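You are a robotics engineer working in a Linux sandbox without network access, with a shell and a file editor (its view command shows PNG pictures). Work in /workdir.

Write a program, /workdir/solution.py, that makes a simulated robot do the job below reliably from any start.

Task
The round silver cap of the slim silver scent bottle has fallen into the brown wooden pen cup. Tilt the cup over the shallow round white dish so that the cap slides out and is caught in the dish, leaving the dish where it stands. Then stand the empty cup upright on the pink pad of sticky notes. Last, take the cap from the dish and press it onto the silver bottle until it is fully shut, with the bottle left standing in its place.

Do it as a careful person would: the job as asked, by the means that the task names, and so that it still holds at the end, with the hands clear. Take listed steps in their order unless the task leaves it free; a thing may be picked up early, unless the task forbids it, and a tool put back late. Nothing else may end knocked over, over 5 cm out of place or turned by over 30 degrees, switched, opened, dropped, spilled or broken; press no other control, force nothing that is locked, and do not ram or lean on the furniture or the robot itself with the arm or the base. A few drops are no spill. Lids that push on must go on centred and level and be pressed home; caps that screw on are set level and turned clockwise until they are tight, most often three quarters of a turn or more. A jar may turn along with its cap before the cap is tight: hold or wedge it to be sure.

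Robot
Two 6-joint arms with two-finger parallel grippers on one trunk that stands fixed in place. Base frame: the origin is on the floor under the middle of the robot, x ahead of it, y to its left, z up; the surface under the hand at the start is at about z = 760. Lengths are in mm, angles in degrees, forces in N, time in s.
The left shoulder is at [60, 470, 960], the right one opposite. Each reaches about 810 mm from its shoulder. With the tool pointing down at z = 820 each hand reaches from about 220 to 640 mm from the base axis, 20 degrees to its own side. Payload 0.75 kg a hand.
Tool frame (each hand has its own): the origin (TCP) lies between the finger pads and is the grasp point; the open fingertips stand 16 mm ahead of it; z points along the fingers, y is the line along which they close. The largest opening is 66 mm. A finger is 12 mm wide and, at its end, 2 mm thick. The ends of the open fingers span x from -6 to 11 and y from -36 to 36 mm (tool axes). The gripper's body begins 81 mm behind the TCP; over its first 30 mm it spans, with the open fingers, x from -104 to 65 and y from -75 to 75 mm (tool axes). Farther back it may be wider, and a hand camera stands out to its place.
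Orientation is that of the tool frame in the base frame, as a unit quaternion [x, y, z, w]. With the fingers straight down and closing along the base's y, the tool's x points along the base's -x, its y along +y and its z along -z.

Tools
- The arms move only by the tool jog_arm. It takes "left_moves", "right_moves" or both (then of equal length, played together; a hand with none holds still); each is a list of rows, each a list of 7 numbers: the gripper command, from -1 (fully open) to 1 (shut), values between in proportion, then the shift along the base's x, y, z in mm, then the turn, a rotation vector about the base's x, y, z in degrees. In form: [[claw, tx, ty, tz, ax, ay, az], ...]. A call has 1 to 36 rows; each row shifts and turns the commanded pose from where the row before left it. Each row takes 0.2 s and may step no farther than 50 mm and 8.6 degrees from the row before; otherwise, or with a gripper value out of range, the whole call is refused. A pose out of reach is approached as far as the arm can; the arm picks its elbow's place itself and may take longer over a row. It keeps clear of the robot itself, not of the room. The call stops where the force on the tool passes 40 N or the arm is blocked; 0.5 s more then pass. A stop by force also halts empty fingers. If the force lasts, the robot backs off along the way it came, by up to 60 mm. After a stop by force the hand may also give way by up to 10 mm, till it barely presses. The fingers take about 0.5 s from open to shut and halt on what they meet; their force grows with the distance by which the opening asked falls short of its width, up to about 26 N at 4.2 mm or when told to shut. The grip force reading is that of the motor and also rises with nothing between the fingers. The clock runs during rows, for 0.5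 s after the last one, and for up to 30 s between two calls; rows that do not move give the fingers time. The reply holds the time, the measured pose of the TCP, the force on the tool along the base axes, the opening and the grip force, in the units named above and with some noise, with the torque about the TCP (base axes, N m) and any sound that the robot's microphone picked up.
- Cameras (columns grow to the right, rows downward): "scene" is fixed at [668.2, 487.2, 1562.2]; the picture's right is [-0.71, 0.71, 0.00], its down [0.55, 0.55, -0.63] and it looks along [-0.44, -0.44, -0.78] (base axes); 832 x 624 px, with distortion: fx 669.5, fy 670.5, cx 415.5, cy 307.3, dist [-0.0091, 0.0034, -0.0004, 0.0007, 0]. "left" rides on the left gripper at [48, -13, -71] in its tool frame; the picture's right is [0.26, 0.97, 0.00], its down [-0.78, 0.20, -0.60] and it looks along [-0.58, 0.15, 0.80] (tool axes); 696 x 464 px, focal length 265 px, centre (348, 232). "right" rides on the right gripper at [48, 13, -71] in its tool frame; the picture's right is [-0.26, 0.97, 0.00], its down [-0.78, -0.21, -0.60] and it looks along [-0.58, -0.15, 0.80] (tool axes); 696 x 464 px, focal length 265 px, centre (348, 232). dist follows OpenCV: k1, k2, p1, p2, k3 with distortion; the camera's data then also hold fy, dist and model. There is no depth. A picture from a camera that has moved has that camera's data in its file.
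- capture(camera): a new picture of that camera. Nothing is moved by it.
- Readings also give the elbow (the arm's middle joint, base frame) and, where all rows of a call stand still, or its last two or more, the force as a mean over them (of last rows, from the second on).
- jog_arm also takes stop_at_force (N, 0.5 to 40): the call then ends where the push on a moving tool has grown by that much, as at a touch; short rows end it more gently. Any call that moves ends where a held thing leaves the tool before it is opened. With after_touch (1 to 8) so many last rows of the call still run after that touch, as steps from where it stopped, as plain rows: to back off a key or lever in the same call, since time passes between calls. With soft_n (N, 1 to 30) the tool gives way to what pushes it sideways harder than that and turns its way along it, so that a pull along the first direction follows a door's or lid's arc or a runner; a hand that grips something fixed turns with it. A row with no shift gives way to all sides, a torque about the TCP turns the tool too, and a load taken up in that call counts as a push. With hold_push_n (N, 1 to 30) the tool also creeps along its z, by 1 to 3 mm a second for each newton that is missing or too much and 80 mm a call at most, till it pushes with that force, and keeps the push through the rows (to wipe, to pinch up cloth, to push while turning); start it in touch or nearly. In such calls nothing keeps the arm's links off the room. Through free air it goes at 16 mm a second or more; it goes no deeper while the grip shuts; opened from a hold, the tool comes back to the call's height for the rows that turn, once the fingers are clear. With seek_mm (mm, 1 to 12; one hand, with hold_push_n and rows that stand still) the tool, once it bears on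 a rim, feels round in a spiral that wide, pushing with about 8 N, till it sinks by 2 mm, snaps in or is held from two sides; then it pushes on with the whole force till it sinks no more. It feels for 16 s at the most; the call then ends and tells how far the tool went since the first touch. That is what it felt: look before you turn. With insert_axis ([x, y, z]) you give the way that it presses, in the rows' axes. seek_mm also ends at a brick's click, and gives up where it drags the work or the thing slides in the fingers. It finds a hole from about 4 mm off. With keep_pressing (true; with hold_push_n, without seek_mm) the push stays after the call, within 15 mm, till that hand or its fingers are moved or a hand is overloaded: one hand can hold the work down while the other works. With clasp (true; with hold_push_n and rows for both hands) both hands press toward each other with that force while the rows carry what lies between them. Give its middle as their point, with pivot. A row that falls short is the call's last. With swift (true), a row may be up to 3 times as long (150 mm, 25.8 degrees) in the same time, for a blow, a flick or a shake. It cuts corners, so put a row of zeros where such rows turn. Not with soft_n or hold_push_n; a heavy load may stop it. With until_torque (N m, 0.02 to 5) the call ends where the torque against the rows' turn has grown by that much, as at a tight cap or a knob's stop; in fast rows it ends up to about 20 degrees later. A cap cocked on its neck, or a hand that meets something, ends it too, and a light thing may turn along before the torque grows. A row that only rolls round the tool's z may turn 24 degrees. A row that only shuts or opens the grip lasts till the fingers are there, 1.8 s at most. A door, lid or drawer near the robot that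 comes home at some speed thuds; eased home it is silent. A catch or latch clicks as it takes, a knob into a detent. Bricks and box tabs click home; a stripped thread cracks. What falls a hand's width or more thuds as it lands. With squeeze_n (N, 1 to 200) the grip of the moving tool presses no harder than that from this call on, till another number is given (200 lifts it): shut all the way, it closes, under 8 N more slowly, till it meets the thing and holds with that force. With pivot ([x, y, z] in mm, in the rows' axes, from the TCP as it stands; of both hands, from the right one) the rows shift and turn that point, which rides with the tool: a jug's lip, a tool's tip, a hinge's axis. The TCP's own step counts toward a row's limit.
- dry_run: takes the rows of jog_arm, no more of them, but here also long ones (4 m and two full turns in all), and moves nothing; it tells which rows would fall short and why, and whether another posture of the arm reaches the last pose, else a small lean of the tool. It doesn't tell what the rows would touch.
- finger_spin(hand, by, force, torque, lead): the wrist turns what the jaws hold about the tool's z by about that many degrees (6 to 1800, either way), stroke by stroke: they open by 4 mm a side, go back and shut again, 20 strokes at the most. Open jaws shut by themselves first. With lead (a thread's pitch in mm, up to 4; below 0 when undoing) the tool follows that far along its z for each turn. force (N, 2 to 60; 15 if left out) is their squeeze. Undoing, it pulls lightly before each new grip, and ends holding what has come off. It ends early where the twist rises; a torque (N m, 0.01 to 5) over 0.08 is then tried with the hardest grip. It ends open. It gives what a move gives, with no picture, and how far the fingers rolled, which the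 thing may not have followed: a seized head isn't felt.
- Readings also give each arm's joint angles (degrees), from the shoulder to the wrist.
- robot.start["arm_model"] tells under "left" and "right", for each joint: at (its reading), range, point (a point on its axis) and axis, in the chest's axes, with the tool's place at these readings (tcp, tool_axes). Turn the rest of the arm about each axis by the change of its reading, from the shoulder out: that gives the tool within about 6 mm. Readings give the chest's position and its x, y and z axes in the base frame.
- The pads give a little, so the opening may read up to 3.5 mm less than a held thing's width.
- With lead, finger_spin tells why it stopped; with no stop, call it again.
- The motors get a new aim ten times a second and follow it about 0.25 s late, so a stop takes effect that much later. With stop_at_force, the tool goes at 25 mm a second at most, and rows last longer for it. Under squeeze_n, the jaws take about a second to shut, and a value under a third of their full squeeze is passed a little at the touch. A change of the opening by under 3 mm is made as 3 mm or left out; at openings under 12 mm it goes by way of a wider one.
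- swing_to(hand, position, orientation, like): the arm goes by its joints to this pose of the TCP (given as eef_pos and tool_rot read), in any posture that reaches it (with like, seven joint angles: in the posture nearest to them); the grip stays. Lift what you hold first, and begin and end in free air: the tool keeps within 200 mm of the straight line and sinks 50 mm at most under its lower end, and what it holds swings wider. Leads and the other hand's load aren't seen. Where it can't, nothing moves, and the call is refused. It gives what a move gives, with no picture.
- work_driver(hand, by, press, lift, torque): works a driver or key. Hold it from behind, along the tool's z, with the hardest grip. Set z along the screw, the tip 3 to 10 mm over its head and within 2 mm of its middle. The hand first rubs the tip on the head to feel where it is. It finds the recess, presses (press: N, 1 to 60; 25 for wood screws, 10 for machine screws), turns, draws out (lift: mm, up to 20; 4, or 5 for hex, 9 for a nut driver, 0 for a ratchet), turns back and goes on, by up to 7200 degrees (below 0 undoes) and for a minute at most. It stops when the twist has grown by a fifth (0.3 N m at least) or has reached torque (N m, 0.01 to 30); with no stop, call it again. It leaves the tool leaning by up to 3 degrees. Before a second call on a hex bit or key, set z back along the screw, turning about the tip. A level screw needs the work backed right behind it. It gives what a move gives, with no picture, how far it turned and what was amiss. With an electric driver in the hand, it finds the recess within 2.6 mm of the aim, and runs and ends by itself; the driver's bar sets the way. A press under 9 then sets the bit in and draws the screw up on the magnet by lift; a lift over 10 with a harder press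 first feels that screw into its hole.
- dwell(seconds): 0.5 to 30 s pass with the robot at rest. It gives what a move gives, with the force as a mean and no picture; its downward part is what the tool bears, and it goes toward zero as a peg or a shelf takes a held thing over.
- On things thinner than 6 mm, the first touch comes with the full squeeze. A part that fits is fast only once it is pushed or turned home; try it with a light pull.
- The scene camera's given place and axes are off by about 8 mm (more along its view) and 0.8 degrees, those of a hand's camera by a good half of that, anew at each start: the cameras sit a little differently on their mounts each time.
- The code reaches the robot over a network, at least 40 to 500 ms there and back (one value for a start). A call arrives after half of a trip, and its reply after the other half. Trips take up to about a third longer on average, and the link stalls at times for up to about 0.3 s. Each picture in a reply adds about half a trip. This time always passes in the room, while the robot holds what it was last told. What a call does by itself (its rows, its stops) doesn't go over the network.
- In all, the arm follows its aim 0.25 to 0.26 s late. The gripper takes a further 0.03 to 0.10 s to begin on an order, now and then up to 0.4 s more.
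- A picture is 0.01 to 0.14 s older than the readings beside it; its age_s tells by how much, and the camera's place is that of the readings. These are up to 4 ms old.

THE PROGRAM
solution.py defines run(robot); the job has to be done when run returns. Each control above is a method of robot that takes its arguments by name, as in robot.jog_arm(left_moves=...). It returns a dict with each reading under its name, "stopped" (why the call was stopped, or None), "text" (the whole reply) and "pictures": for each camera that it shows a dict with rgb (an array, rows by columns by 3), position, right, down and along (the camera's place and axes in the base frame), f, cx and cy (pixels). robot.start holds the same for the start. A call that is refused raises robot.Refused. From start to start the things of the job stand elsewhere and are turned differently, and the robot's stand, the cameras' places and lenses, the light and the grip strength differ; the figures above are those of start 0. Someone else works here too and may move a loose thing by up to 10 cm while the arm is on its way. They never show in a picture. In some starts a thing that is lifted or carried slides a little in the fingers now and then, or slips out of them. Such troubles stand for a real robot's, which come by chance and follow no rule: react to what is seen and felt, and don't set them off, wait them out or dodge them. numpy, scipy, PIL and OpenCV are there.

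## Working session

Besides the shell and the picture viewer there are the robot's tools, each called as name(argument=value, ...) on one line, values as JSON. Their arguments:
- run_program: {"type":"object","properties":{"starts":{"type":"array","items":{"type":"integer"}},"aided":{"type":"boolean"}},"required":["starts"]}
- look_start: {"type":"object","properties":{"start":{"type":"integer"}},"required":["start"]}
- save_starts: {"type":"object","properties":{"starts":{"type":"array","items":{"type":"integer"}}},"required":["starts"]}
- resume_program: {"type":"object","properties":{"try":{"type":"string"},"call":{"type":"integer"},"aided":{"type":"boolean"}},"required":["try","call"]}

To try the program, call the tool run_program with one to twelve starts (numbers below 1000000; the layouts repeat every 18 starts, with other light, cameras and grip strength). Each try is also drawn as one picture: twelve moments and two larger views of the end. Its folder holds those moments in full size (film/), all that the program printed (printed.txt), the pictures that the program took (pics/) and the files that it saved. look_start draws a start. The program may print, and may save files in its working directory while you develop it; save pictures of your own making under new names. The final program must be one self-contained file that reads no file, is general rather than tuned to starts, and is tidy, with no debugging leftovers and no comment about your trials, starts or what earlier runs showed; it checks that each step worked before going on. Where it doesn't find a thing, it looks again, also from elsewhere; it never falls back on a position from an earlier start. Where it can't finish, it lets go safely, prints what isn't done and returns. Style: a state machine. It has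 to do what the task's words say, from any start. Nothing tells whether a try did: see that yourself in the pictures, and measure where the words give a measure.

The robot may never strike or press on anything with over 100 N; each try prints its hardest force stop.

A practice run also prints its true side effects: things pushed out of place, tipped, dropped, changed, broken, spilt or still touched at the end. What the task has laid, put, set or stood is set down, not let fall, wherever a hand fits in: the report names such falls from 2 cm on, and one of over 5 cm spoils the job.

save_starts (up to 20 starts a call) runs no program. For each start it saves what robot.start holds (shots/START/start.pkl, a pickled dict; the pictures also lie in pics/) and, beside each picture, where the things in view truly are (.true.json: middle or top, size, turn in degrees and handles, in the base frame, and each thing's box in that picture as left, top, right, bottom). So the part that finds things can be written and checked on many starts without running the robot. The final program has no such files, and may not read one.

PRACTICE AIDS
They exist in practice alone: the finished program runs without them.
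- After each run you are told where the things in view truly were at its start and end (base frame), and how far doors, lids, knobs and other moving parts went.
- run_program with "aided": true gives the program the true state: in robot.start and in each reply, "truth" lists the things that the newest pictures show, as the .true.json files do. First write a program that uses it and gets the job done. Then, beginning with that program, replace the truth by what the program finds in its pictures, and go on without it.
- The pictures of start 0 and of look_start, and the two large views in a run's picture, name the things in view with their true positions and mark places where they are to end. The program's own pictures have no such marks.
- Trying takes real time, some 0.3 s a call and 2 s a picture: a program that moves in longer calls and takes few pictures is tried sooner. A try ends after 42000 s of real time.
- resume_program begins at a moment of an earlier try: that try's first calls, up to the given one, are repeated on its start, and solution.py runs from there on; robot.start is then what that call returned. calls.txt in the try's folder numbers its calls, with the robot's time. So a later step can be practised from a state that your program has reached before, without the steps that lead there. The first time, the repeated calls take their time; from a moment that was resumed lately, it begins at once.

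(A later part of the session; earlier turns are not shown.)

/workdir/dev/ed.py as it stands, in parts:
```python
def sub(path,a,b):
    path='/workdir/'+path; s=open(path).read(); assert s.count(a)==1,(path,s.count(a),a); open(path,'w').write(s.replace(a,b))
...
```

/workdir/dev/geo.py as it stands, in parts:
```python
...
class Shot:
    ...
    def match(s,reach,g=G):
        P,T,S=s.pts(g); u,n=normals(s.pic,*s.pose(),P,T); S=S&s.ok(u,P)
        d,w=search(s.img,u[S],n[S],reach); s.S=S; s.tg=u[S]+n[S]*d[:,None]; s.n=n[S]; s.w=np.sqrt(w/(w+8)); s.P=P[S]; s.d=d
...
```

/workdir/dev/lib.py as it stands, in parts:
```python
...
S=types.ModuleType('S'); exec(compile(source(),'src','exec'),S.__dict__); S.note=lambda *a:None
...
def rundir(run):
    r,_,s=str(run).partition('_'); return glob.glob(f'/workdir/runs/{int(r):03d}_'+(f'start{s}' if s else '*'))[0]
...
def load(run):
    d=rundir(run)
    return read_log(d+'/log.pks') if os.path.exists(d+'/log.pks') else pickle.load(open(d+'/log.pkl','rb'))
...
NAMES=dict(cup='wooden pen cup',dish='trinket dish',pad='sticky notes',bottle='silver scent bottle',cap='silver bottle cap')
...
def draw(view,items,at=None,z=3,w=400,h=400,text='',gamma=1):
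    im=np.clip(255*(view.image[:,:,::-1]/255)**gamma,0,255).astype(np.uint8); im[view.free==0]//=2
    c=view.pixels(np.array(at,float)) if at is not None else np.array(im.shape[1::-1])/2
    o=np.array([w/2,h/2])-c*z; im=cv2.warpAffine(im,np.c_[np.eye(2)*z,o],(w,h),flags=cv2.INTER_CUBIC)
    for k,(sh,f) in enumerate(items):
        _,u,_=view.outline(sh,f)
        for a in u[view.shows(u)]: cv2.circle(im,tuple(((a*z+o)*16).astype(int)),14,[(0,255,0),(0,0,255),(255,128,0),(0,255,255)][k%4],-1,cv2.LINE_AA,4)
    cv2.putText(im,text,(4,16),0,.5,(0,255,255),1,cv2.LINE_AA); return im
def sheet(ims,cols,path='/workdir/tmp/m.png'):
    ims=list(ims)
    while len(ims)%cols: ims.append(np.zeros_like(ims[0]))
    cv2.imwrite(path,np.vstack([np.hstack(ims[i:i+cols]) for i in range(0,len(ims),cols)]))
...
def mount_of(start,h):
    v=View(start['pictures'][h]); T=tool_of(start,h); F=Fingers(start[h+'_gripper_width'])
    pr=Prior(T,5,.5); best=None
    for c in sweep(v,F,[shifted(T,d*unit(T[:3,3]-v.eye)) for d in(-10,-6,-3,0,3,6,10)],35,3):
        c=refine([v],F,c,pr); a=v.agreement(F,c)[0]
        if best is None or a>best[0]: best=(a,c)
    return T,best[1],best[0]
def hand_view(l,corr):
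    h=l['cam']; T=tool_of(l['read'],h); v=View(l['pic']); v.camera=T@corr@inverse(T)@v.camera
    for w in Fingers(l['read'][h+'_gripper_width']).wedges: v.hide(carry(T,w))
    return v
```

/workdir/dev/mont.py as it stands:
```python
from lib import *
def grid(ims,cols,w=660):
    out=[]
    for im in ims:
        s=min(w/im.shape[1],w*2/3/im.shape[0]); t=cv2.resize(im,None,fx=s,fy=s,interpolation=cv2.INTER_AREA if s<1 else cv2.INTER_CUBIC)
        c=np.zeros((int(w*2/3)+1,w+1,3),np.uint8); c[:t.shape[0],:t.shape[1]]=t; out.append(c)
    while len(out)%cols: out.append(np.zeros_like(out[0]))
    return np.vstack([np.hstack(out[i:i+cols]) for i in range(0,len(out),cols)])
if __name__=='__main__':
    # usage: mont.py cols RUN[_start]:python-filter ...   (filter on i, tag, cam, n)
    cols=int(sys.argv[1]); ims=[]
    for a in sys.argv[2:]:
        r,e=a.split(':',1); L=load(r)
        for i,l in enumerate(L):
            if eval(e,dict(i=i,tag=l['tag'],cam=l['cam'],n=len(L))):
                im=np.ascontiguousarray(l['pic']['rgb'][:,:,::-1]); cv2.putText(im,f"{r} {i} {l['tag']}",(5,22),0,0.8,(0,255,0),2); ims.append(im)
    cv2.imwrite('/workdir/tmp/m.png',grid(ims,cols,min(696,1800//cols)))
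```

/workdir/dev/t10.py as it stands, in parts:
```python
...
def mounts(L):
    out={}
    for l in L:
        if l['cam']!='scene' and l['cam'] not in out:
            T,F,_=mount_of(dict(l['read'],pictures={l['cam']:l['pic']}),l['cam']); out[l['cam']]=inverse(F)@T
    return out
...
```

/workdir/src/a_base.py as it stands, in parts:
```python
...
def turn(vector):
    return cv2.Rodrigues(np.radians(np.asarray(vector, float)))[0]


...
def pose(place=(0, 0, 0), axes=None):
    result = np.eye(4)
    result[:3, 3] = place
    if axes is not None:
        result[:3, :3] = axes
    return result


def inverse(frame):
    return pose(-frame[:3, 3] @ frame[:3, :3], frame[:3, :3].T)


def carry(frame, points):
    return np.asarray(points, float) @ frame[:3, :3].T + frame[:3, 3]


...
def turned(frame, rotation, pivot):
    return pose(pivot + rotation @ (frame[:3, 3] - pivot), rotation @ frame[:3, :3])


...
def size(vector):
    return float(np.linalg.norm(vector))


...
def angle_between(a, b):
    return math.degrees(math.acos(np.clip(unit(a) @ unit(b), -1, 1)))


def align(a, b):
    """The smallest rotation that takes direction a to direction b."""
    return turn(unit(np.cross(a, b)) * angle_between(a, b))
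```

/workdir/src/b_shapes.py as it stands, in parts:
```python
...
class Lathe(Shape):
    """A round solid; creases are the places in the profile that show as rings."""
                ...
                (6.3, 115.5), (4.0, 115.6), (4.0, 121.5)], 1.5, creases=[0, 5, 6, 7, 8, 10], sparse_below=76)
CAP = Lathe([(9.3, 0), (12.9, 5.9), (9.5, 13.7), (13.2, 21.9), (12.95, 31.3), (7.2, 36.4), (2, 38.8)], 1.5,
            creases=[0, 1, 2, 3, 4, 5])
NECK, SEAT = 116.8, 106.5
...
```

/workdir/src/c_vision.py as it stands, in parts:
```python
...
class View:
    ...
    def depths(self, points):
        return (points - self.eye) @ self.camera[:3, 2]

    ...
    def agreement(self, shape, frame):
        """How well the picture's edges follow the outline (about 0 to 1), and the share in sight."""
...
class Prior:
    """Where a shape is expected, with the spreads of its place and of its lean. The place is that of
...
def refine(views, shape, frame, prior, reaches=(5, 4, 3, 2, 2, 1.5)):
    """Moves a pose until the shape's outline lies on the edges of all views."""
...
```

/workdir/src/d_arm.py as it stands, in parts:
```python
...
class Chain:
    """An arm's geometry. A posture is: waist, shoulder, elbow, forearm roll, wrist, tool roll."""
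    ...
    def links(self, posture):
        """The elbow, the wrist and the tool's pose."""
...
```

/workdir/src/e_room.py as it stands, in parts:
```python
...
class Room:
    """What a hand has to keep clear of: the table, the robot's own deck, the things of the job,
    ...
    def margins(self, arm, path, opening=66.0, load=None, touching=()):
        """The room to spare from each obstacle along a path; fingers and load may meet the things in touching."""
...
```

View /workdir/tmp/m.png

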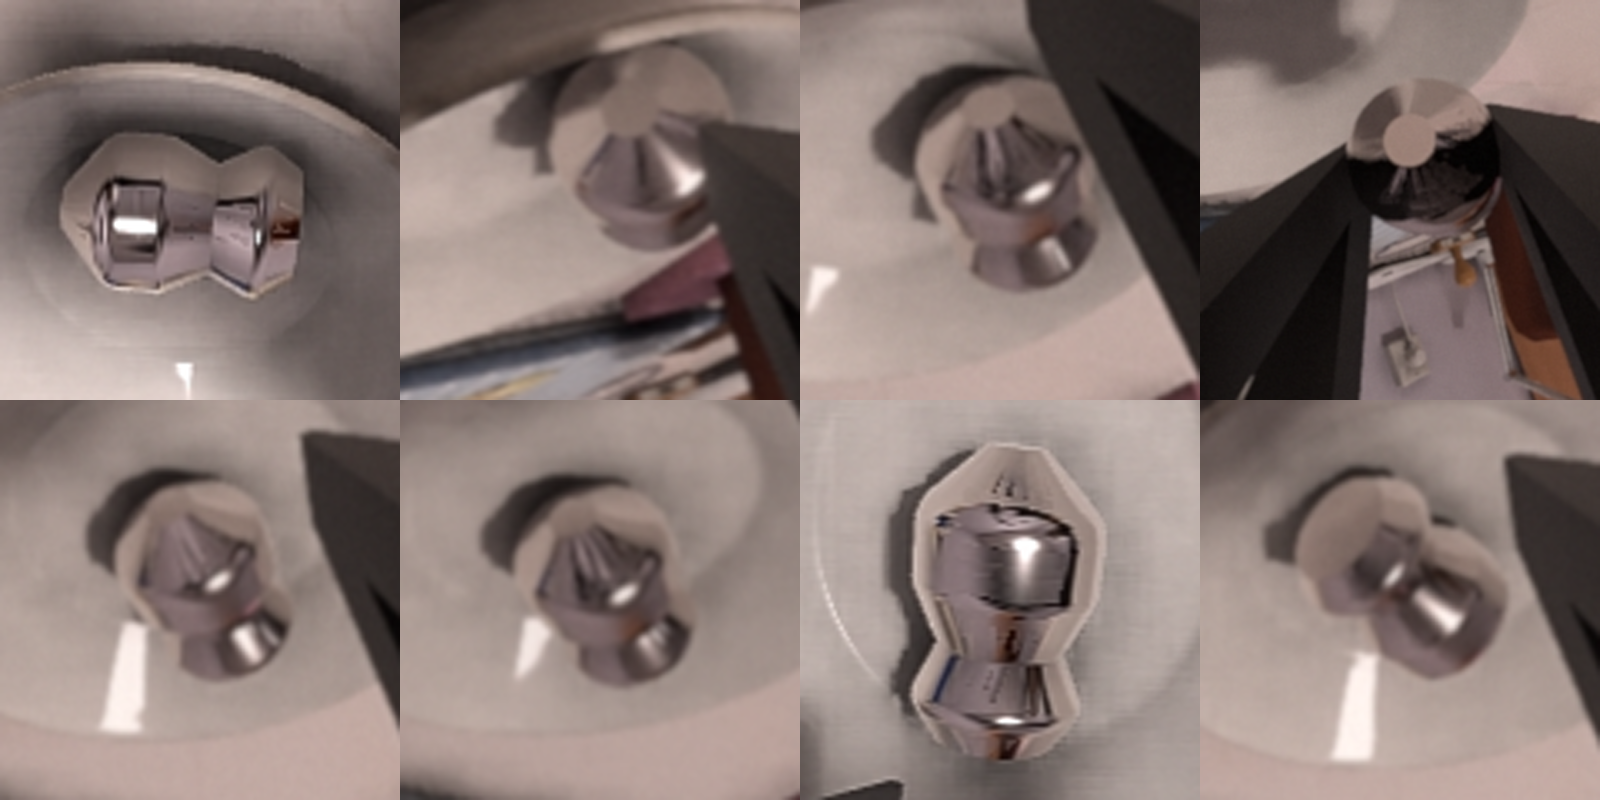

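```bash
cd /workdir/dev; cat > t31.py <<'E'
from lib import *
import re
def logged(run):
    """call -> list of (kind, fit, place, heading, tilt) from dbg"""
    out={}
    for ln in open(rundir(run)+'/dbg.txt'):
        m=re.match(r'(\d+) (\w+) (?:[\d.]+ )?<([-\d.]+)/([\d.]+) \[([^\]]*)\] h(-?\d+) t(\d+)>',ln)
        if m: out.setdefault(int(m[1]),[]).append((m[2],float(m[3]),np.array(m[5].split(),float),float(m[6]),float(m[7])))
    return out
def views(run):
    L=load(run); mounts={}
    for l in L:
        if l['cam']=='scene': continue
        if l['cam'] not in mounts or l['tag']=='begin':
            if l['call']==0 and l['tag']=='': continue
            T,F,_=mount_of(dict(l['read'],pictures={l['cam']:l['pic']}),l['cam']); mounts[l['cam']]=inverse(F)@T; continue
        yield l,mounts[l['cam']]
if __name__=='__main__':
    ims=[]
    for run,calls in (('36_2',(68,94,141,196,201,236,242)),('36_6',None),('36_0',None),('36_8',None)):
        lg=logged(run); k=0
        for l,m in views(run):
            e=[x for x in lg.get(l['call'],[]) if x[0] in('cap','load')]
            if not e or (calls and l['call'] not in calls): continue
            if not calls and l['tag'] not in('take_cap',): continue
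            k+=1
            if not calls and k not in(1,4,5): continue
            v=hand_view(l,m); _,fit,p,h,t=e[0]; f=pose(p,aim(h,t-90)); f=refine([v],CAP,f,Prior(f,1,1),(1.5,1.5))
            c=carry(f,CAP.middle); z=v.depths(c)/265*8
            ims.append(draw(v,[(CAP,f)],c,z,400,400,f"{run} {l['call']} {v.agreement(CAP,f)[0]:.2f}"))
    sheet(ims,4)
E
python3 t31.py
```

```text
(no output)
```

View /workdir/tmp/m.png

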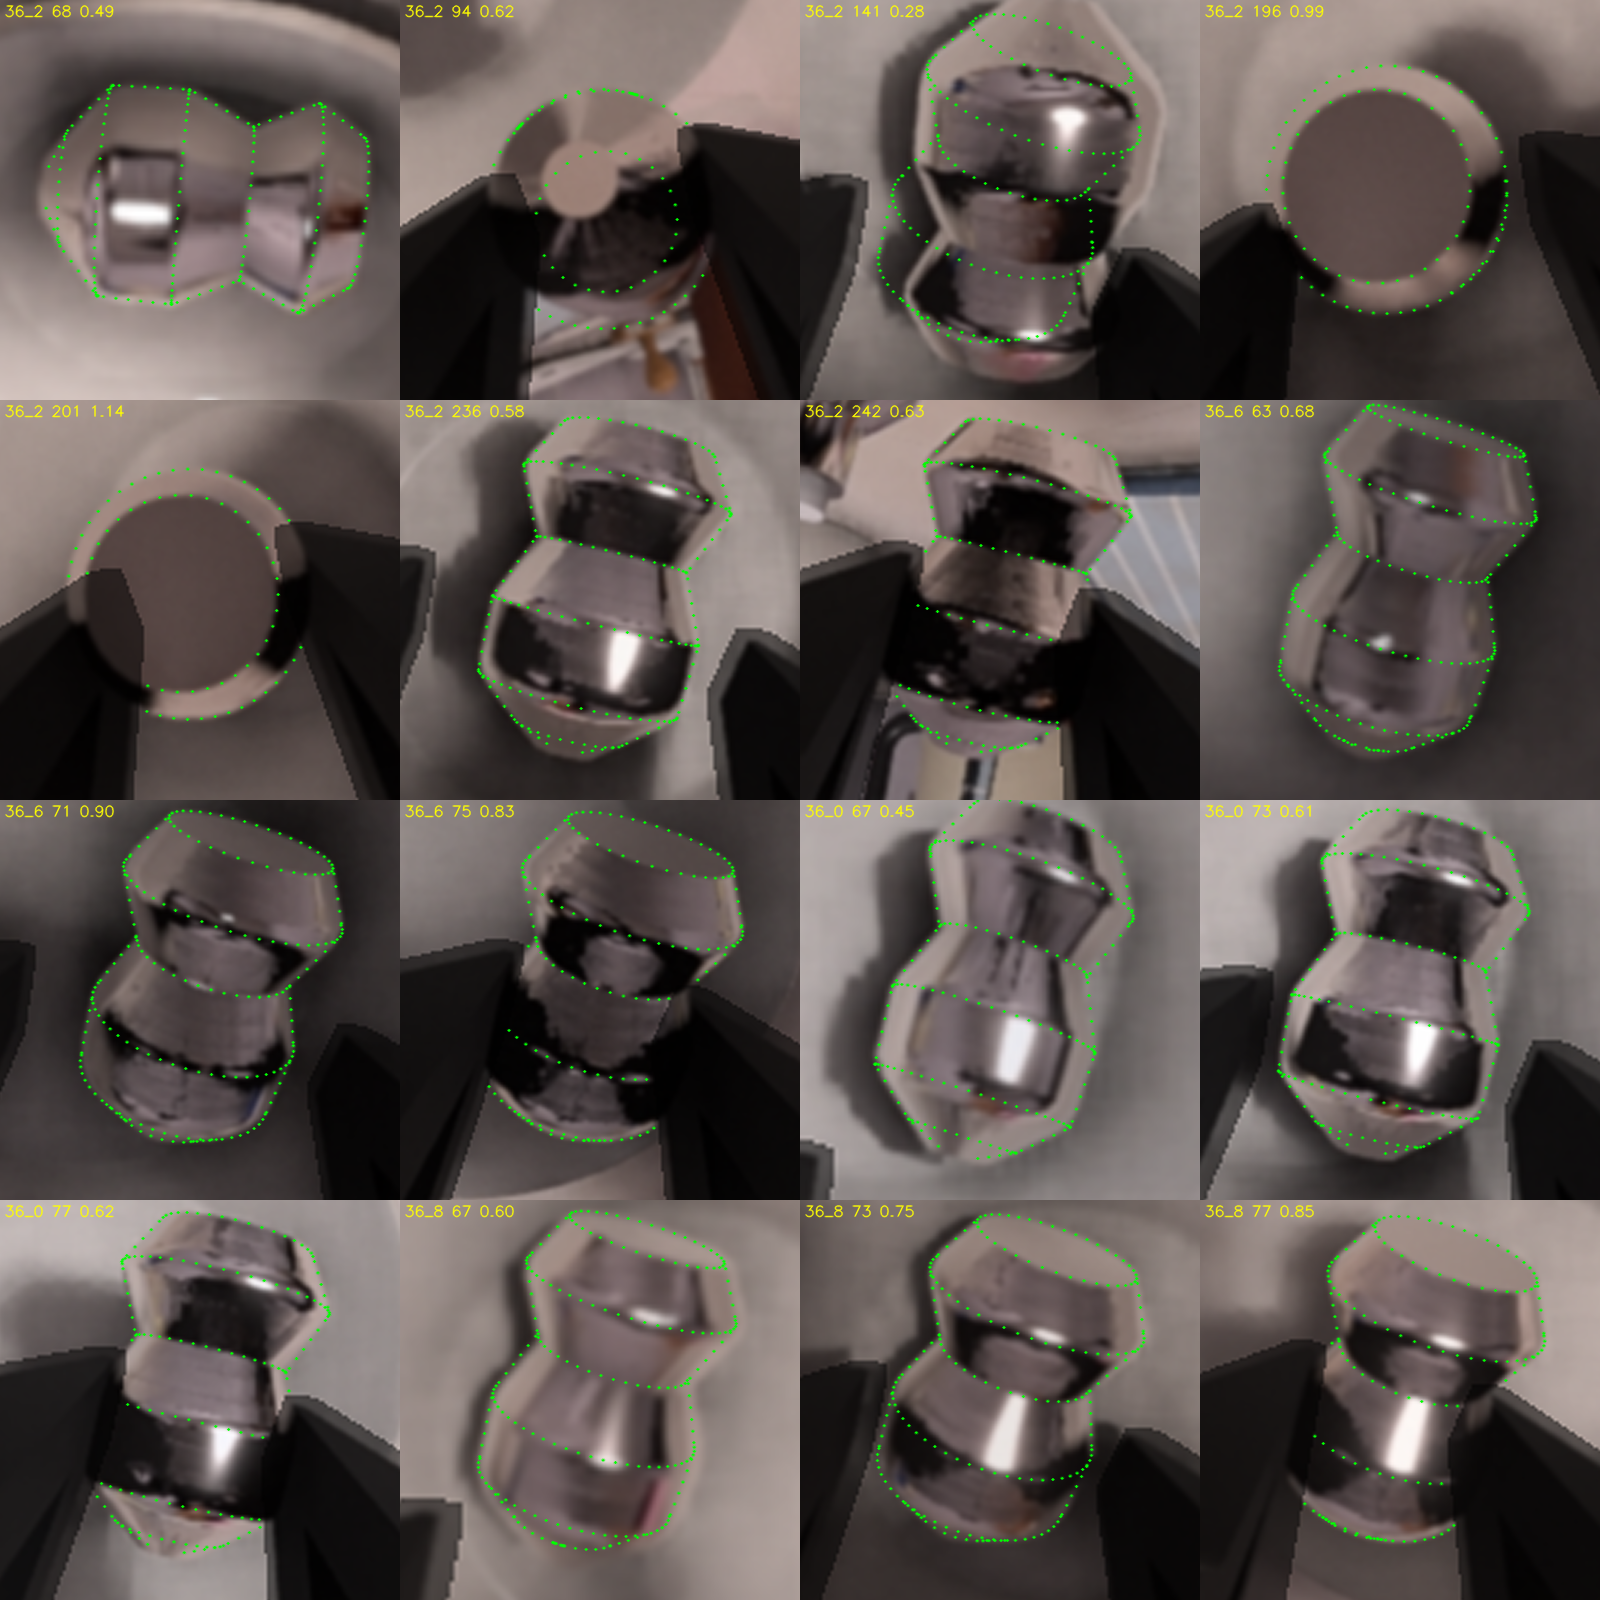

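```bash
cd /workdir/dev; cat > t32.py <<'E'
from t31 import *
D=[]
for run,calls in (('36_2',(68,73,79,82,84,86,88,94,96,219,224,236,242)),('36_0',(67,73,77)),('36_8',(67,73))):
    lg=logged(run)
    for l,m in views(run):
        e=[x for x in lg.get(l['call'],[]) if x[0] in('cap','load')]
        if not e or l['call'] not in calls: continue
        v=hand_view(l,m); _,fit,p,h,t=e[0]; f=pose(p,aim(h,t-90))
        if l['call'] in(94,96): f=turned(f,turn(f[:3,:3]@[0,0,0])@align(f[:3,2],aim(h,(89 if l['call']==94 else 80)-90)[:,2]),carry(f,UP*26))
        D.append((run,l['call'],v,f))
def mk(r,z,r4=12.95,z4=31.3): return Lathe([(9.3,0),(12.9,5.9),(9.5,13.7),(13.2,21.9),(r4,z4),(r,z)],1.5,creases=[0,1,2,3,4,5])
def ev(C):
    out=[]
    for _,_,v,f in D:
        g=refine([v],C,f,Prior(f,3,5),(3,2,1.5,1.5)); out.append((v.agreement(C,g)[0],g))
    return out
print('old',np.round([a for a,_ in ev(CAP)],2))
for r in(3.2,3.7,4.2):
    print(r,[round(np.mean([a for a,_ in ev(mk(r,z))]),3) for z in(37.6,38.3,39,39.7,40.4)])
C=mk(3.7,39.0); o=ev(C); print(np.round([a for a,_ in o],2)); print([round(angle_between(g[:3,2],UP)) for _,g in o])
sheet([draw(v,[(C,g)],carry(g,C.middle),v.depths(carry(g,C.middle))/265*6,300,300,f'{c} {a:.2f}') for (r,c,v,f),(a,g) in list(zip(D,o))[:12]],6)
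E
python3 t32.py
```

```text
old [0.49 0.45 0.6  0.6  0.54 0.49 0.55 0.29 0.5  0.63 0.42 0.58 0.64 0.45 0.6  0.62 0.6  0.75]
3.2 [np.float64(0.587), np.float64(0.613), np.float64(0.619), np.float64(0.621), np.float64(0.613)]
3.7 [np.float64(0.576), np.float64(0.605), np.float64(0.62), np.float64(0.623), np.float64(0.614)]
4.2 [np.float64(0.575), np.float64(0.599), np.float64(0.615), np.float64(0.618), np.float64(0.603)]
[0.53 0.44 0.67 0.72 0.71 0.64 0.71 0.55 0.57 0.63 0.48 0.63 0.68 0.54 0.66 0.66 0.58 0.76]
[89, 85, 89, 90, 88, 87, 88, 90, 79, 92, 91, 88, 20, 90, 90, 89, 89, 87]
```

View /workdir/tmp/m.png

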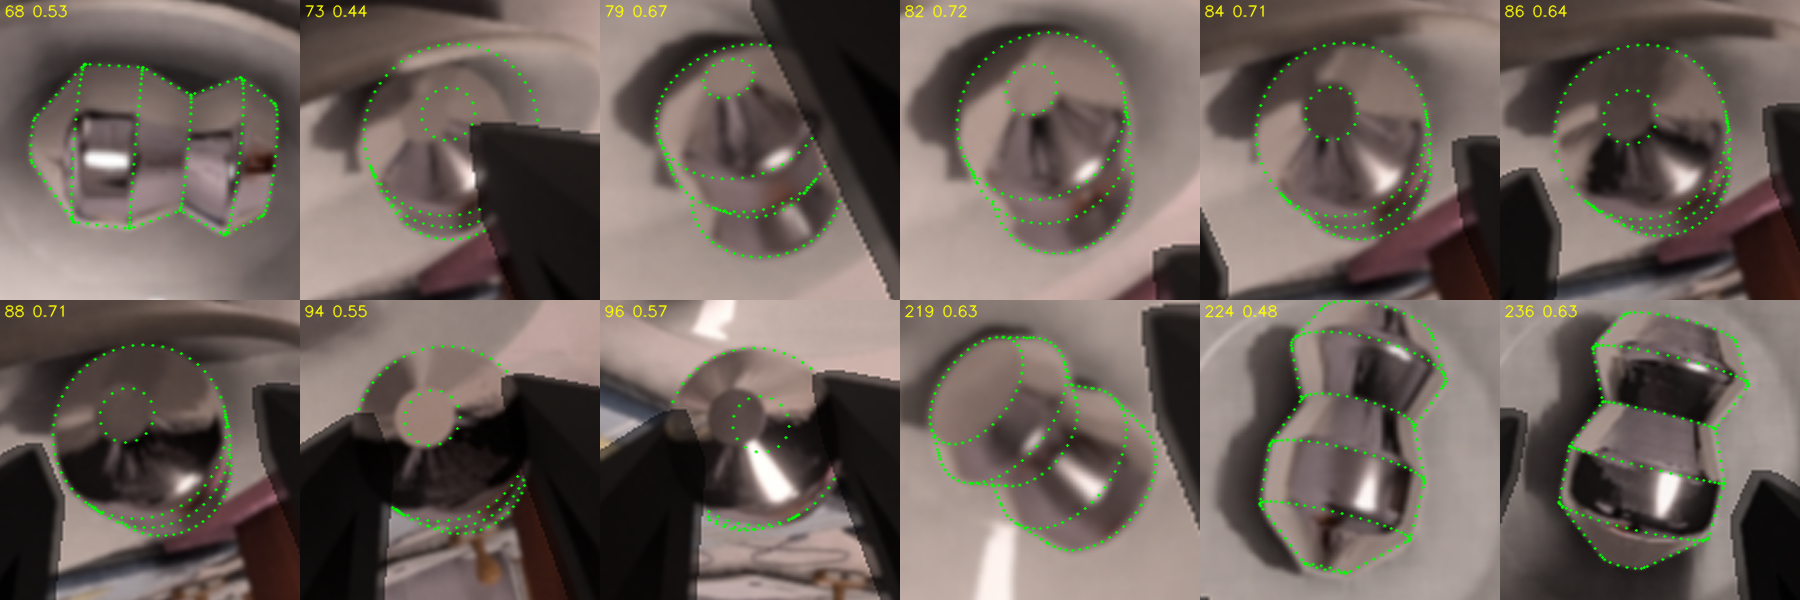

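```bash
cd /workdir/dev; cat ed.py; python3 - <<'E'
from ed import *
sub('src/b_shapes.py','(12.95, 31.3), (7.2, 36.4), (2, 38.8)], 1.5,\n            creases=[0, 1, 2, 3, 4, 5])','(12.95, 31.3), (3.6, 39.2)], 1.5, creases=range(6))')
E
grep -n "^CAP" -A1 ../src/b_shapes.py
cat > t33.py <<'E'
from lib import *
rows=[]
for run in ('36_2','36_6','36_8','36_0','35_2','35_6','35_8','35_10'):
    for l in load(run):
        r=l['read']
        for h in('left','right'):
            j=r[h+'_joint angles']; rows.append((abs(j[5]),size(np.array(r[h+'_force'])),j[3]))
rows=np.unique(np.array(rows),axis=0)
for a,b in((0,8),(8,12),(12,16),(16,20),(20,25),(25,35),(35,60),(60,130)):
    m=(rows[:,0]>=a)&(rows[:,0]<b)
    if m.any(): print(a,b,m.sum(),np.percentile(rows[m,1],[50,90,100]).round(0))
for l in load('36_2'):
    if 240<l['call']<360 and l['cam']=='left': print(l['call'],l['read']['left_joint angles'],l['read']['left_force'])
E
python3 t33.py; ls ../runs/036_start2/film; grep -n "" ../runs/036_start2/printed.txt | head
```

```text
def sub(path,a,b):
    path='/workdir/'+path; s=open(path).read(); assert s.count(a)==1,(path,s.count(a),a); open(path,'w').write(s.replace(a,b))
def between(path,a,b,new):
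    path='/workdir/'+path; s=open(path).read(); assert s.count(a)==1,(path,s.count(a),a); i=s.index(a); j=s.index(b,i+len(a)) if b else len(s); open(path,'w').write(s[:i]+new+s[j:])
151:CAP = Lathe([(9.3, 0), (12.9, 5.9), (9.5, 13.7), (13.2, 21.9), (12.95, 31.3), (3.6, 39.2)], 1.5, creases=range(6))
152-NECK, SEAT = 116.8, 106.5
153:CAPPED = Lathe([*BOTTLE.profile[:8], (6.6, SEAT - 0.1), *(CAP.profile + [0, SEAT])], 1.5,
154-               creases=[0, 5, 6, 7, 9, 10, 11, 12, 13, 14], sparse_below=76)
12 16 5 [16. 17. 17.]
16 20 1 [19. 19. 19.]
20 25 38 [16. 17. 20.]
25 35 128 [12. 22. 37.]
35 60 271 [11. 25. 40.]
60 130 536 [11. 14. 33.]
242 [63.9, 39.3, 0.0, 67.6, -31.3, 35.9, 46.9] [11.5, -25.0, -2.1]
249 [64.8, 49.4, 0.0, 47.9, -31.5, 44.1, 44.1] [-13.1, 28.3, -2.3]
253 [64.7, 61.4, 0.0, 27.1, -27.5, 51.7, 38.8] [16.5, -36.2, -1.5]
256 [64.7, 60.6, 0.0, 30.8, -28.9, 49.6, 40.7] [16.2, -33.4, 1.6]
262 [65.1, 58.6, 0.0, 34.9, -30.6, 47.5, 42.9] [14.1, -33.8, 2.9]
264 [64.9, 61.0, 0.0, 28.4, -27.6, 52.3, 38.9] [-14.5, 32.2, -1.8]
270 [51.3, 40.8, 0.0, 64.7, 29.6, 33.5, -38.3] [2.5, -4.4, 5.5]
278 [54.4, 50.5, 0.0, 46.1, 17.7, 40.4, -26.9] [-19.2, 24.7, -1.0]
291 [60.8, 38.2, 0.0, 73.8, -23.0, 26.2, 29.9] [-10.1, 18.9, 2.0]
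298 [61.7, 46.4, 0.0, 53.9, -19.7, 34.4, 25.5] [-12.3, 25.8, -1.8]
303 [62.5, 53.0, 0.0, 44.7, -20.2, 35.8, 25.5] [17.6, -34.0, -2.2]
307 [62.5, 51.8, 0.0, 47.6, -21.1, 34.2, 26.7] [17.0, -32.8, -2.6]
312 [62.5, 51.7, 0.0, 47.8, -21.4, 33.9, 27.0] [5.9, -11.0, -2.8]
314 [62.5, 52.2, 0.0, 43.2, -19.9, 37.4, 25.0] [-14.0, 30.5, -2.2]
320 [60.7, 37.3, 0.0, 70.9, -20.3, 28.0, 27.4] [1.2, -3.2, 6.0]
328 [61.3, 49.0, 0.0, 48.0, -15.5, 39.8, 21.5] [-13.6, 26.2, -1.0]
344 [51.7, 41.6, 0.0, 67.4, 27.5, 31.9, -37.4] [-11.2, 15.8, 2.3]
353 [53.9, 46.1, 0.0, 55.9, 24.3, 32.9, -33.2] [21.2, -25.3, -3.0]
00_0s.png
01_28s.png
02_58s.png
03_93s.png
04_126s.png
05_174s.png
06_260s.png
07_368s.png
08_489s.png
09_552s.png
10_616s.png
11_670s.png
1:Setback in take_cap: the cap is not where it was. Setback in take_cap: the cap is not where it was. Setback in hook_cap: the left arm was stopped (stopped in row 2 (left hand): the force on the tool passed its  Setback in hook_cap: the left arm was stopped (stopped in row 2 (left hand): the force on the tool passed its  Setback in reach_bottle: the left arm was stopped (stopped in row 8 (left hand): the force on the tool passed  Setback in hook_cap: the left arm was stopped (stopped in row 3 (left hand): the force on the tool passed its  Giving up: reach_bottle has been tried too often. ++Not done: 
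```

```bash
cd /workdir/dev; cat > t33.py <<'E'
from lib import *
rows=[]
for run in ('36_2','36_6','36_8','36_0','35_2','35_6','35_8','35_10'):
    for l in load(run):
        r=l['read']
        for h in('left','right'):
            j=r[h+'_joint angles']; rows.append((abs(j[3]),size(np.array(r[h+'_force'])),j[3]))
rows=np.unique(np.array(rows),axis=0)
for a,b in((0,30),(30,40),(40,45),(45,50),(50,55),(55,60),(60,70),(70,90),(90,170)):
    m=(rows[:,0]>=a)&(rows[:,0]<b)
    if m.any(): print(a,b,m.sum(),np.percentile(rows[m,1],[50,90,100]).round(0))
last=None
for l in load('36_2'):
    T={t['name']:t for t in l['truth'] or []}; c=T.get('wooden pen cup')
    if c and l['call']>100: 
        if (c['centre'],c['tilt'])!=last: print('\n',c['centre'],c['tilt'],end=': ')
        last=(c['centre'],c['tilt']); print(l['call'],end=' ')
E
python3 t33.py; python3 mont.py 3 "36_2:l['call'] in (219,224,240,242,247,275)" 2>/dev/null || (sed -i 's/n=len(L))/n=len(L),call=l["call"])/' mont.py; python3 mont.py 3 "36_2:call in (219,224,240,242,247,275)")
```

```text
0 30 6 [15. 38. 40.]
30 40 6 [11. 37. 37.]
40 45 2 [36. 38. 38.]
45 50 10 [29. 32. 37.]
50 55 20 [11. 28. 33.]
55 60 26 [24. 27. 33.]
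60 70 102 [20. 26. 29.]
70 90 122 [13. 22. 25.]
90 170 685 [11. 14. 23.]

 [549.0, 238.0, 822.0] 0: 103 111 116 119 121 124 128 130 135 137 139 141 153 155 158 165 173 178 182 186 192 196 201 203 209 212 214 219 
 [547.0, 235.0, 825.0] 5: 224 
 [557.0, 232.0, 801.0] 87: 231 
 [558.0, 231.0, 801.0] 87: 234 236 240 242 247 249 250 253 254 256 257 262 264 265 270 275 278 279 289 291 296 298 299 303 304 307 308 312 314 315 320 325 328 329 338 342 344 349 353 354 365 367 372 375 378 
```

```bash
cd /workdir/dev; python3 - <<'E'
from lib import *
for l in load('36_2'):
    if l['call'] in(224,231,234):
        r=l['read']; print(l['call'],r['left_eef_pos'],r['left_joint angles'],r['left_force'])
        a=Chain('left'); j=np.delete(np.array(r['left_joint angles']),2); e,w,t=a.links(j); print(' elbow',e,'wrist',w); print(t[:3,:3].T)
        room=Room({CUP:pose((549,238,770))},700); print({S.NAMES.get(k,k):round(v) for k,v in room.margins(a,[j],42).items()})
        print(' cup top in tool',carry(inverse(t),[549,238,875]))
E
sed -n '219,226p' ../runs/036_start2/calls.txt;  python3 mont.py 2 "36_2:call in (224,231)" "36_2:call==128" "36_0:call<20 and cam=='scene' and i>3"
```

```text
224 [492.2, 84.8, 835.7] [33.4, 47.5, 0.0, 62.7, 27.9, 63.1, 100.2] [-10.9, 7.4, -0.2]
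 elbow [ 278.49  325.93 1118.44] wrist [ 513.54  170.94 1014.85]
[[-0.18 -0.88  0.44]
 [-0.98  0.21  0.01]
 [-0.1  -0.43 -0.9 ]]
{'table': 59, 'deck': 179, 'clutter': 116, 'cup': -13}
 cup top in tool [-127.38  -22.35 -107.33]
231 [490.3, 66.9, 811.8] [35.3, 50.8, 0.0, 61.3, 28.0, 59.6, 101.7] [-1.2, 1.6, -9.2]
 elbow [ 280.69  313.74 1103.11] wrist [507.54 153.12 990.24]
[[-0.17 -0.88  0.44]
 [-0.98  0.19  0.  ]
 [-0.09 -0.44 -0.9 ]]
{'table': 34, 'deck': 170, 'clutter': 121, 'cup': -7}
 cup top in tool [-132.91  -24.59 -137.27]
234 [489.9, 56.4, 800.8] [36.8, 53.1, 0.0, 58.3, 25.4, 59.7, 103.4] [-20.4, 16.4, 2.4]
 elbow [ 280.95  304.71 1092.14] wrist [504.6  137.39 982.68]
[[-0.19 -0.89  0.41]
 [-0.98  0.21 -0.01]
 [-0.07 -0.41 -0.91]]
{'table': 24, 'deck': 165, 'clutter': 122, 'cup': 2}
 cup top in tool [-142.67  -21.08 -146.24]
219 377.9 s capture
220 386.4 s jog_arm
221 394.3 s jog_arm
222 395.1 s jog_arm
223 397.4 s jog_arm
224 397.5 s capture
225 399.5 s jog_arm
226 400.3 s jog_arm
```

View /workdir/tmp/m.png

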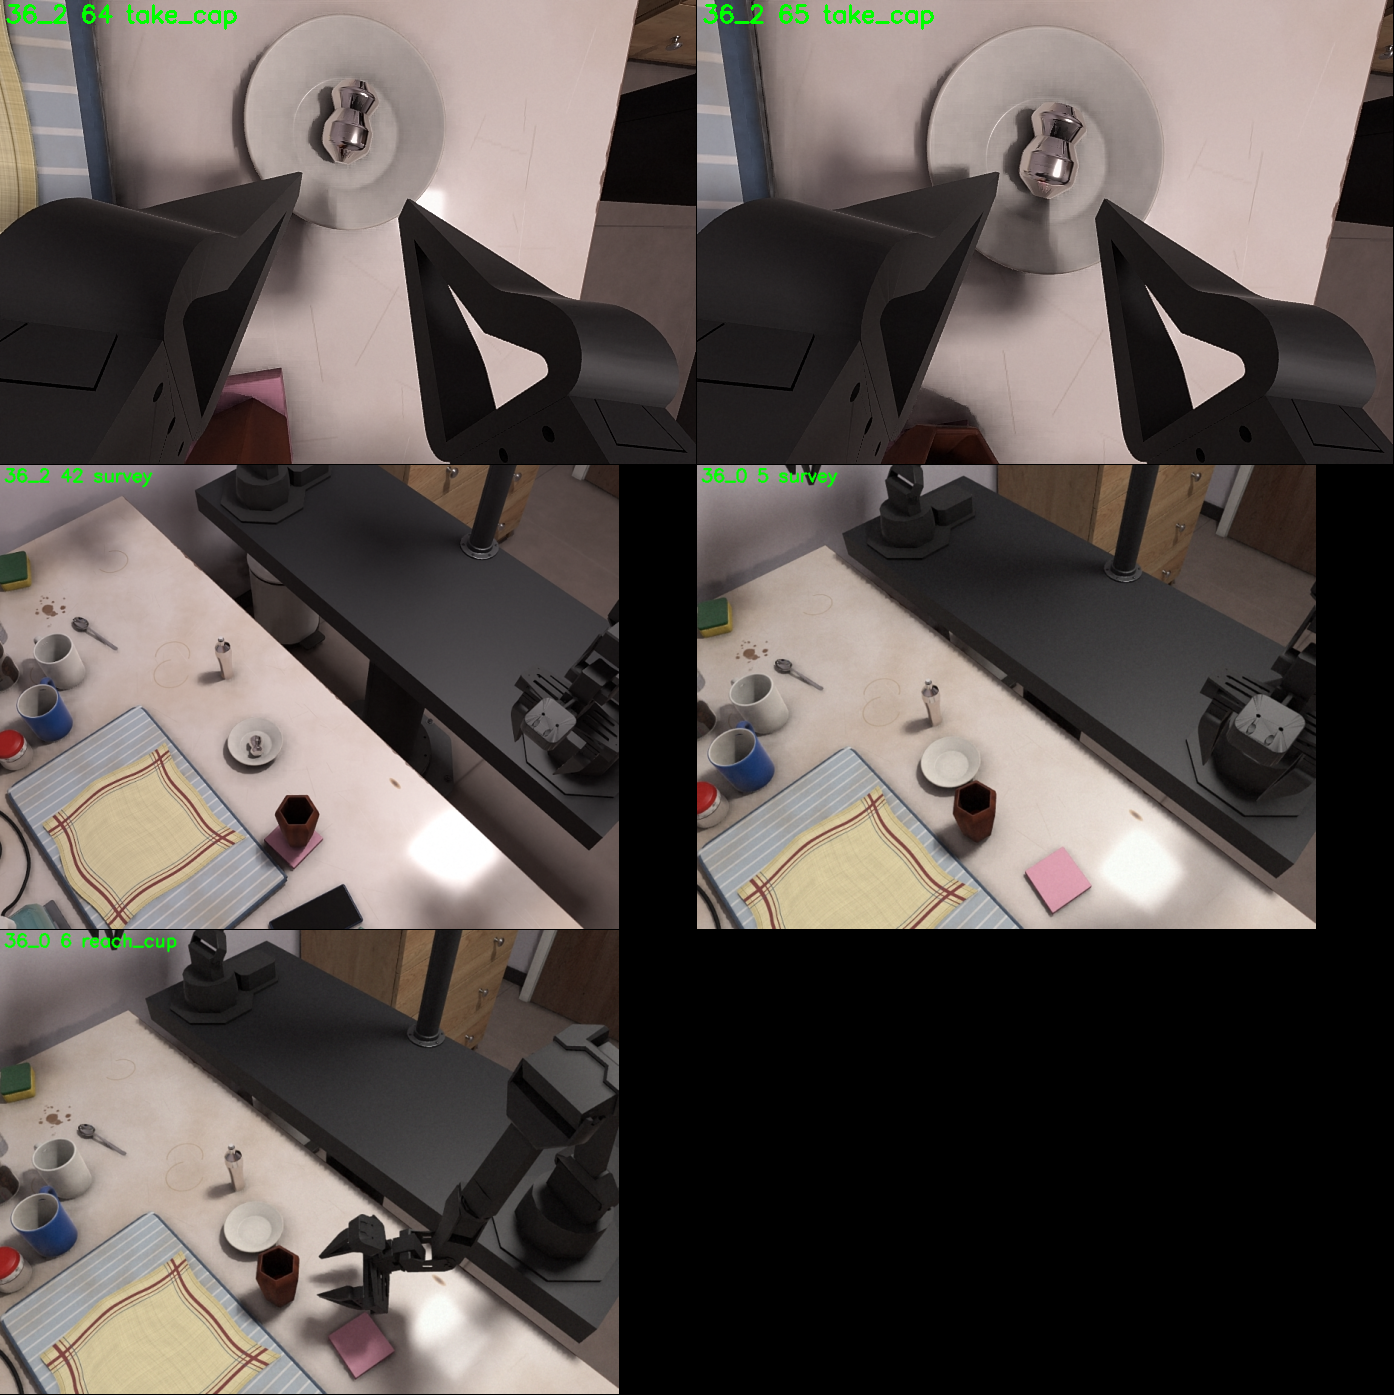

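```bash
cd /workdir/dev; python3 - <<'E'
import re,glob,numpy as np
for d in sorted(glob.glob('/workdir/runs/03[3-6]*')):
    try: L=open(d+'/dbg.txt').read().split('\n')
    except: continue
    out=[]
    for a,b in zip(L,L[1:]):
        m=re.match(r'\d+ load <.*?\[([^\]]*)\].*\| cup \[([^\]]*)\]',a); n=re.match(r'\d+ pad <([\d.]+)/([\d.]+) \[([^\]]*)\].*\| pad \[([^\]]*)\]',b)
        if m and n:
            f=lambda s:np.array(s.replace(',',' ').split(),float)
            e=(f(n[3])-f(m[1]))-(f(n[4])-f(m[2])+[0,0,47.5]); out.append(f"{n[2]} {e.round(0)}")
    print(d[-12:],*out)
E
cat t29.py
```

```text
s/033_start2 0.32 [ 1. -0. -1.] 0.31 [ 1. -0. -1.] 0.49 [ 2. -1. -1.] 0.62 [ 1. -0. -1.]
s/033_start6
s/034_start2
/035_start10 0.34 [ 0. -0. -2.] 0.31 [ 4.  1. -1.] 0.54 [ 2. -2.  1.] 0.62 [ 2.  0. -0.]
s/035_start2 0.25 [-4.  1. -2.] 0.27 [-5.  0. -1.] 0.39 [-5.  0. -1.] 0.60 [-1. -1.  1.]
s/035_start6 0.20 [ 1. -2. -0.] 0.25 [ 0. -1. -1.] 0.37 [ 0. -1. -1.] 0.46 [ 0. -1. -1.]
s/035_start8
s/036_start0 0.30 [ 4.  1. -4.] 0.44 [-1.  4. -1.] 0.57 [-2.  1. -0.] 0.69 [0. 1. 0.]
s/036_start2 0.26 [-4. -0. -1.] 0.27 [-6.  0. -1.] 0.36 [-11.   0.  -2.] 0.46 [-12.  -1.  -1.]
s/036_start6 0.14 [9. 2. 4.] 0.13 [ 7.  4. -2.] 0.14 [8. 3. 1.] 0.16 [8. 3. 1.]
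s/036_start8 0.36 [ 2.  5. -1.] 0.44 [ 2.  2. -1.] 0.60 [ 1.  1. -1.] 0.65 [ 1.  1. -1.]
from lib import *
import time,h
class R: start=shot(0)[0]
rig=Rig(R); rng=np.random.default_rng(int(sys.argv[1]) if len(sys.argv)>1 else 0)
def rt(lay,arm,a,b,op,load=None,steep=180,other=PARKED):
    room=lay.room(rig.other(arm).balls(other)); p=route(arm,room,a,b,op,load,steep)
    if p is None: return 'NOROUTE'
    m=room.margins(arm,p[3:-3] or p,op,load); k=min(m,key=m.get); return f"{len(p)}:{m[k]:.0f}{str(S_NAMES.get(k,k))[:2]}"
def bm(lay,p,op,load=None,t=()): return round(lay.room().margins(p.arm,p.path,op,load,t).get(BOTTLE,99))
for s in range(18):
    d,T=shot(s); P={CUP:tpose(T[NAMES['cup']]),DISH:tpose(T[NAMES['dish']]),PAD:tpose(T[NAMES['pad']]),BOTTLE:tpose(T[NAMES['bottle']])}
    if len(sys.argv)>1:
        k=[CUP,DISH,PAD,BOTTLE][rng.integers(4)]
        while True:
            f=shifted(P[k],about_z(rng.uniform(0,360))[:,0]*rng.uniform(50,100))
            if all(size(f[:2,3]-g[:2,3])>o.radius+k.radius+15 for o,g in P.items() if o is not k) and 300<f[0,3]<620: break
        P[k]=f; print(S_NAMES[k],f[:2,3].round(),end=' ')
    lay=Layout(rig); lay.places=dict(P); t=time.time(); best=None
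    for arm in rig.arms:
        g=best_of(cup_grasps(arm,lay.room(),P[CUP])); rest=lay.room(without=CUP)
        ld=g and Load(CUP,inverse(g.end)@P[CUP]); po=g and cup_pour(arm,rest,ld,P[DISH]); st=po and cup_stand(arm,rest,ld,pad_top(P[PAD]))
        if st and (not best or g.merit+po.merit+st.merit>best[0]): best=(g.merit+po.merit+st.merit,arm,g,ld,po,st)
    if not best: print(s,'NO CUP PLAN'); continue
    _,arm,g,ld,po,st=best; o=[rt(lay,arm,PARKED,g.path[0],66),'b',bm(lay,g,66,None,[CUP])]; del lay.places[CUP]
    up=arm.posture(shifted(g.end,UP*20),g.path[-1])
    o+=[rt(lay,arm,up,po.path[0],55,ld,75),'b',bm(lay,po,54,ld),'lip',[round(carry(arm.forward(po.path[k]),ld.points)[:,2].min()-TABLE) for k in(5,8)],rt(lay,arm,raised(arm,po.path[0],25),st.path[0],55,ld)]
    lay.places[CUP]=pad_top(P[PAD]); away=arm.posture(cup_approach(st.end)[0],st.path[-1])
    lk=best_of(overlook(a,lay.room(),P[DISH][:3,3]) for a in rig.arms)
    o+=[rt(lay,arm,away,PARKED,66,None),rt(lay,arm,away,lk.path[0],66) if lk and lk.arm is arm else '-' if lk else 'NOLOOK']
    ax=aim(140,0); cap=resting(pose(P[DISH][:3,3]-ax@CAP.middle,ax),P[DISH]); cp=best_of(cap_plan(a,lay.room(),cap,P[BOTTLE]) for a in rig.arms)
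    if cp:
        a=cp.arm; cl=Load(CAP,inverse(cp.end)@cap); ft=cap_fitting(a,lay.room(),cl,P[BOTTLE]); up=a.posture(shifted(cp.end,UP*35),cp.path[-1])
        w=watch_post(rig.other(a),lay.room([b for q in ft.path[::2] for b in a.balls(q)]),P[BOTTLE],ft.heading+8*a.sign)
        o+=[a.name[0],rt(lay,a,up,ft.path[0],24,cl) if up is not None else 'NOLIFT','b',bm(lay,ft,40,None,[BOTTLE]),rt(lay,w.arm,PARKED,w.path[0],66,other=ft.path[0]) if w else 'NOWATCH']
    else: o+=['NOCAP']
    lay.places[CAPPED]=lay.places.pop(BOTTLE); pr=best_of(cap_press(a,lay.room(),P[BOTTLE]) for a in rig.arms)
    o+=[rt(lay,pr.arm,PARKED,pr.path[0],45),round(90-angle_between(pr.end[:3,2],-UP))] if pr else ['NOPRESS']
    print(s,arm.name[0],*o,round(time.time()-t,1))
```

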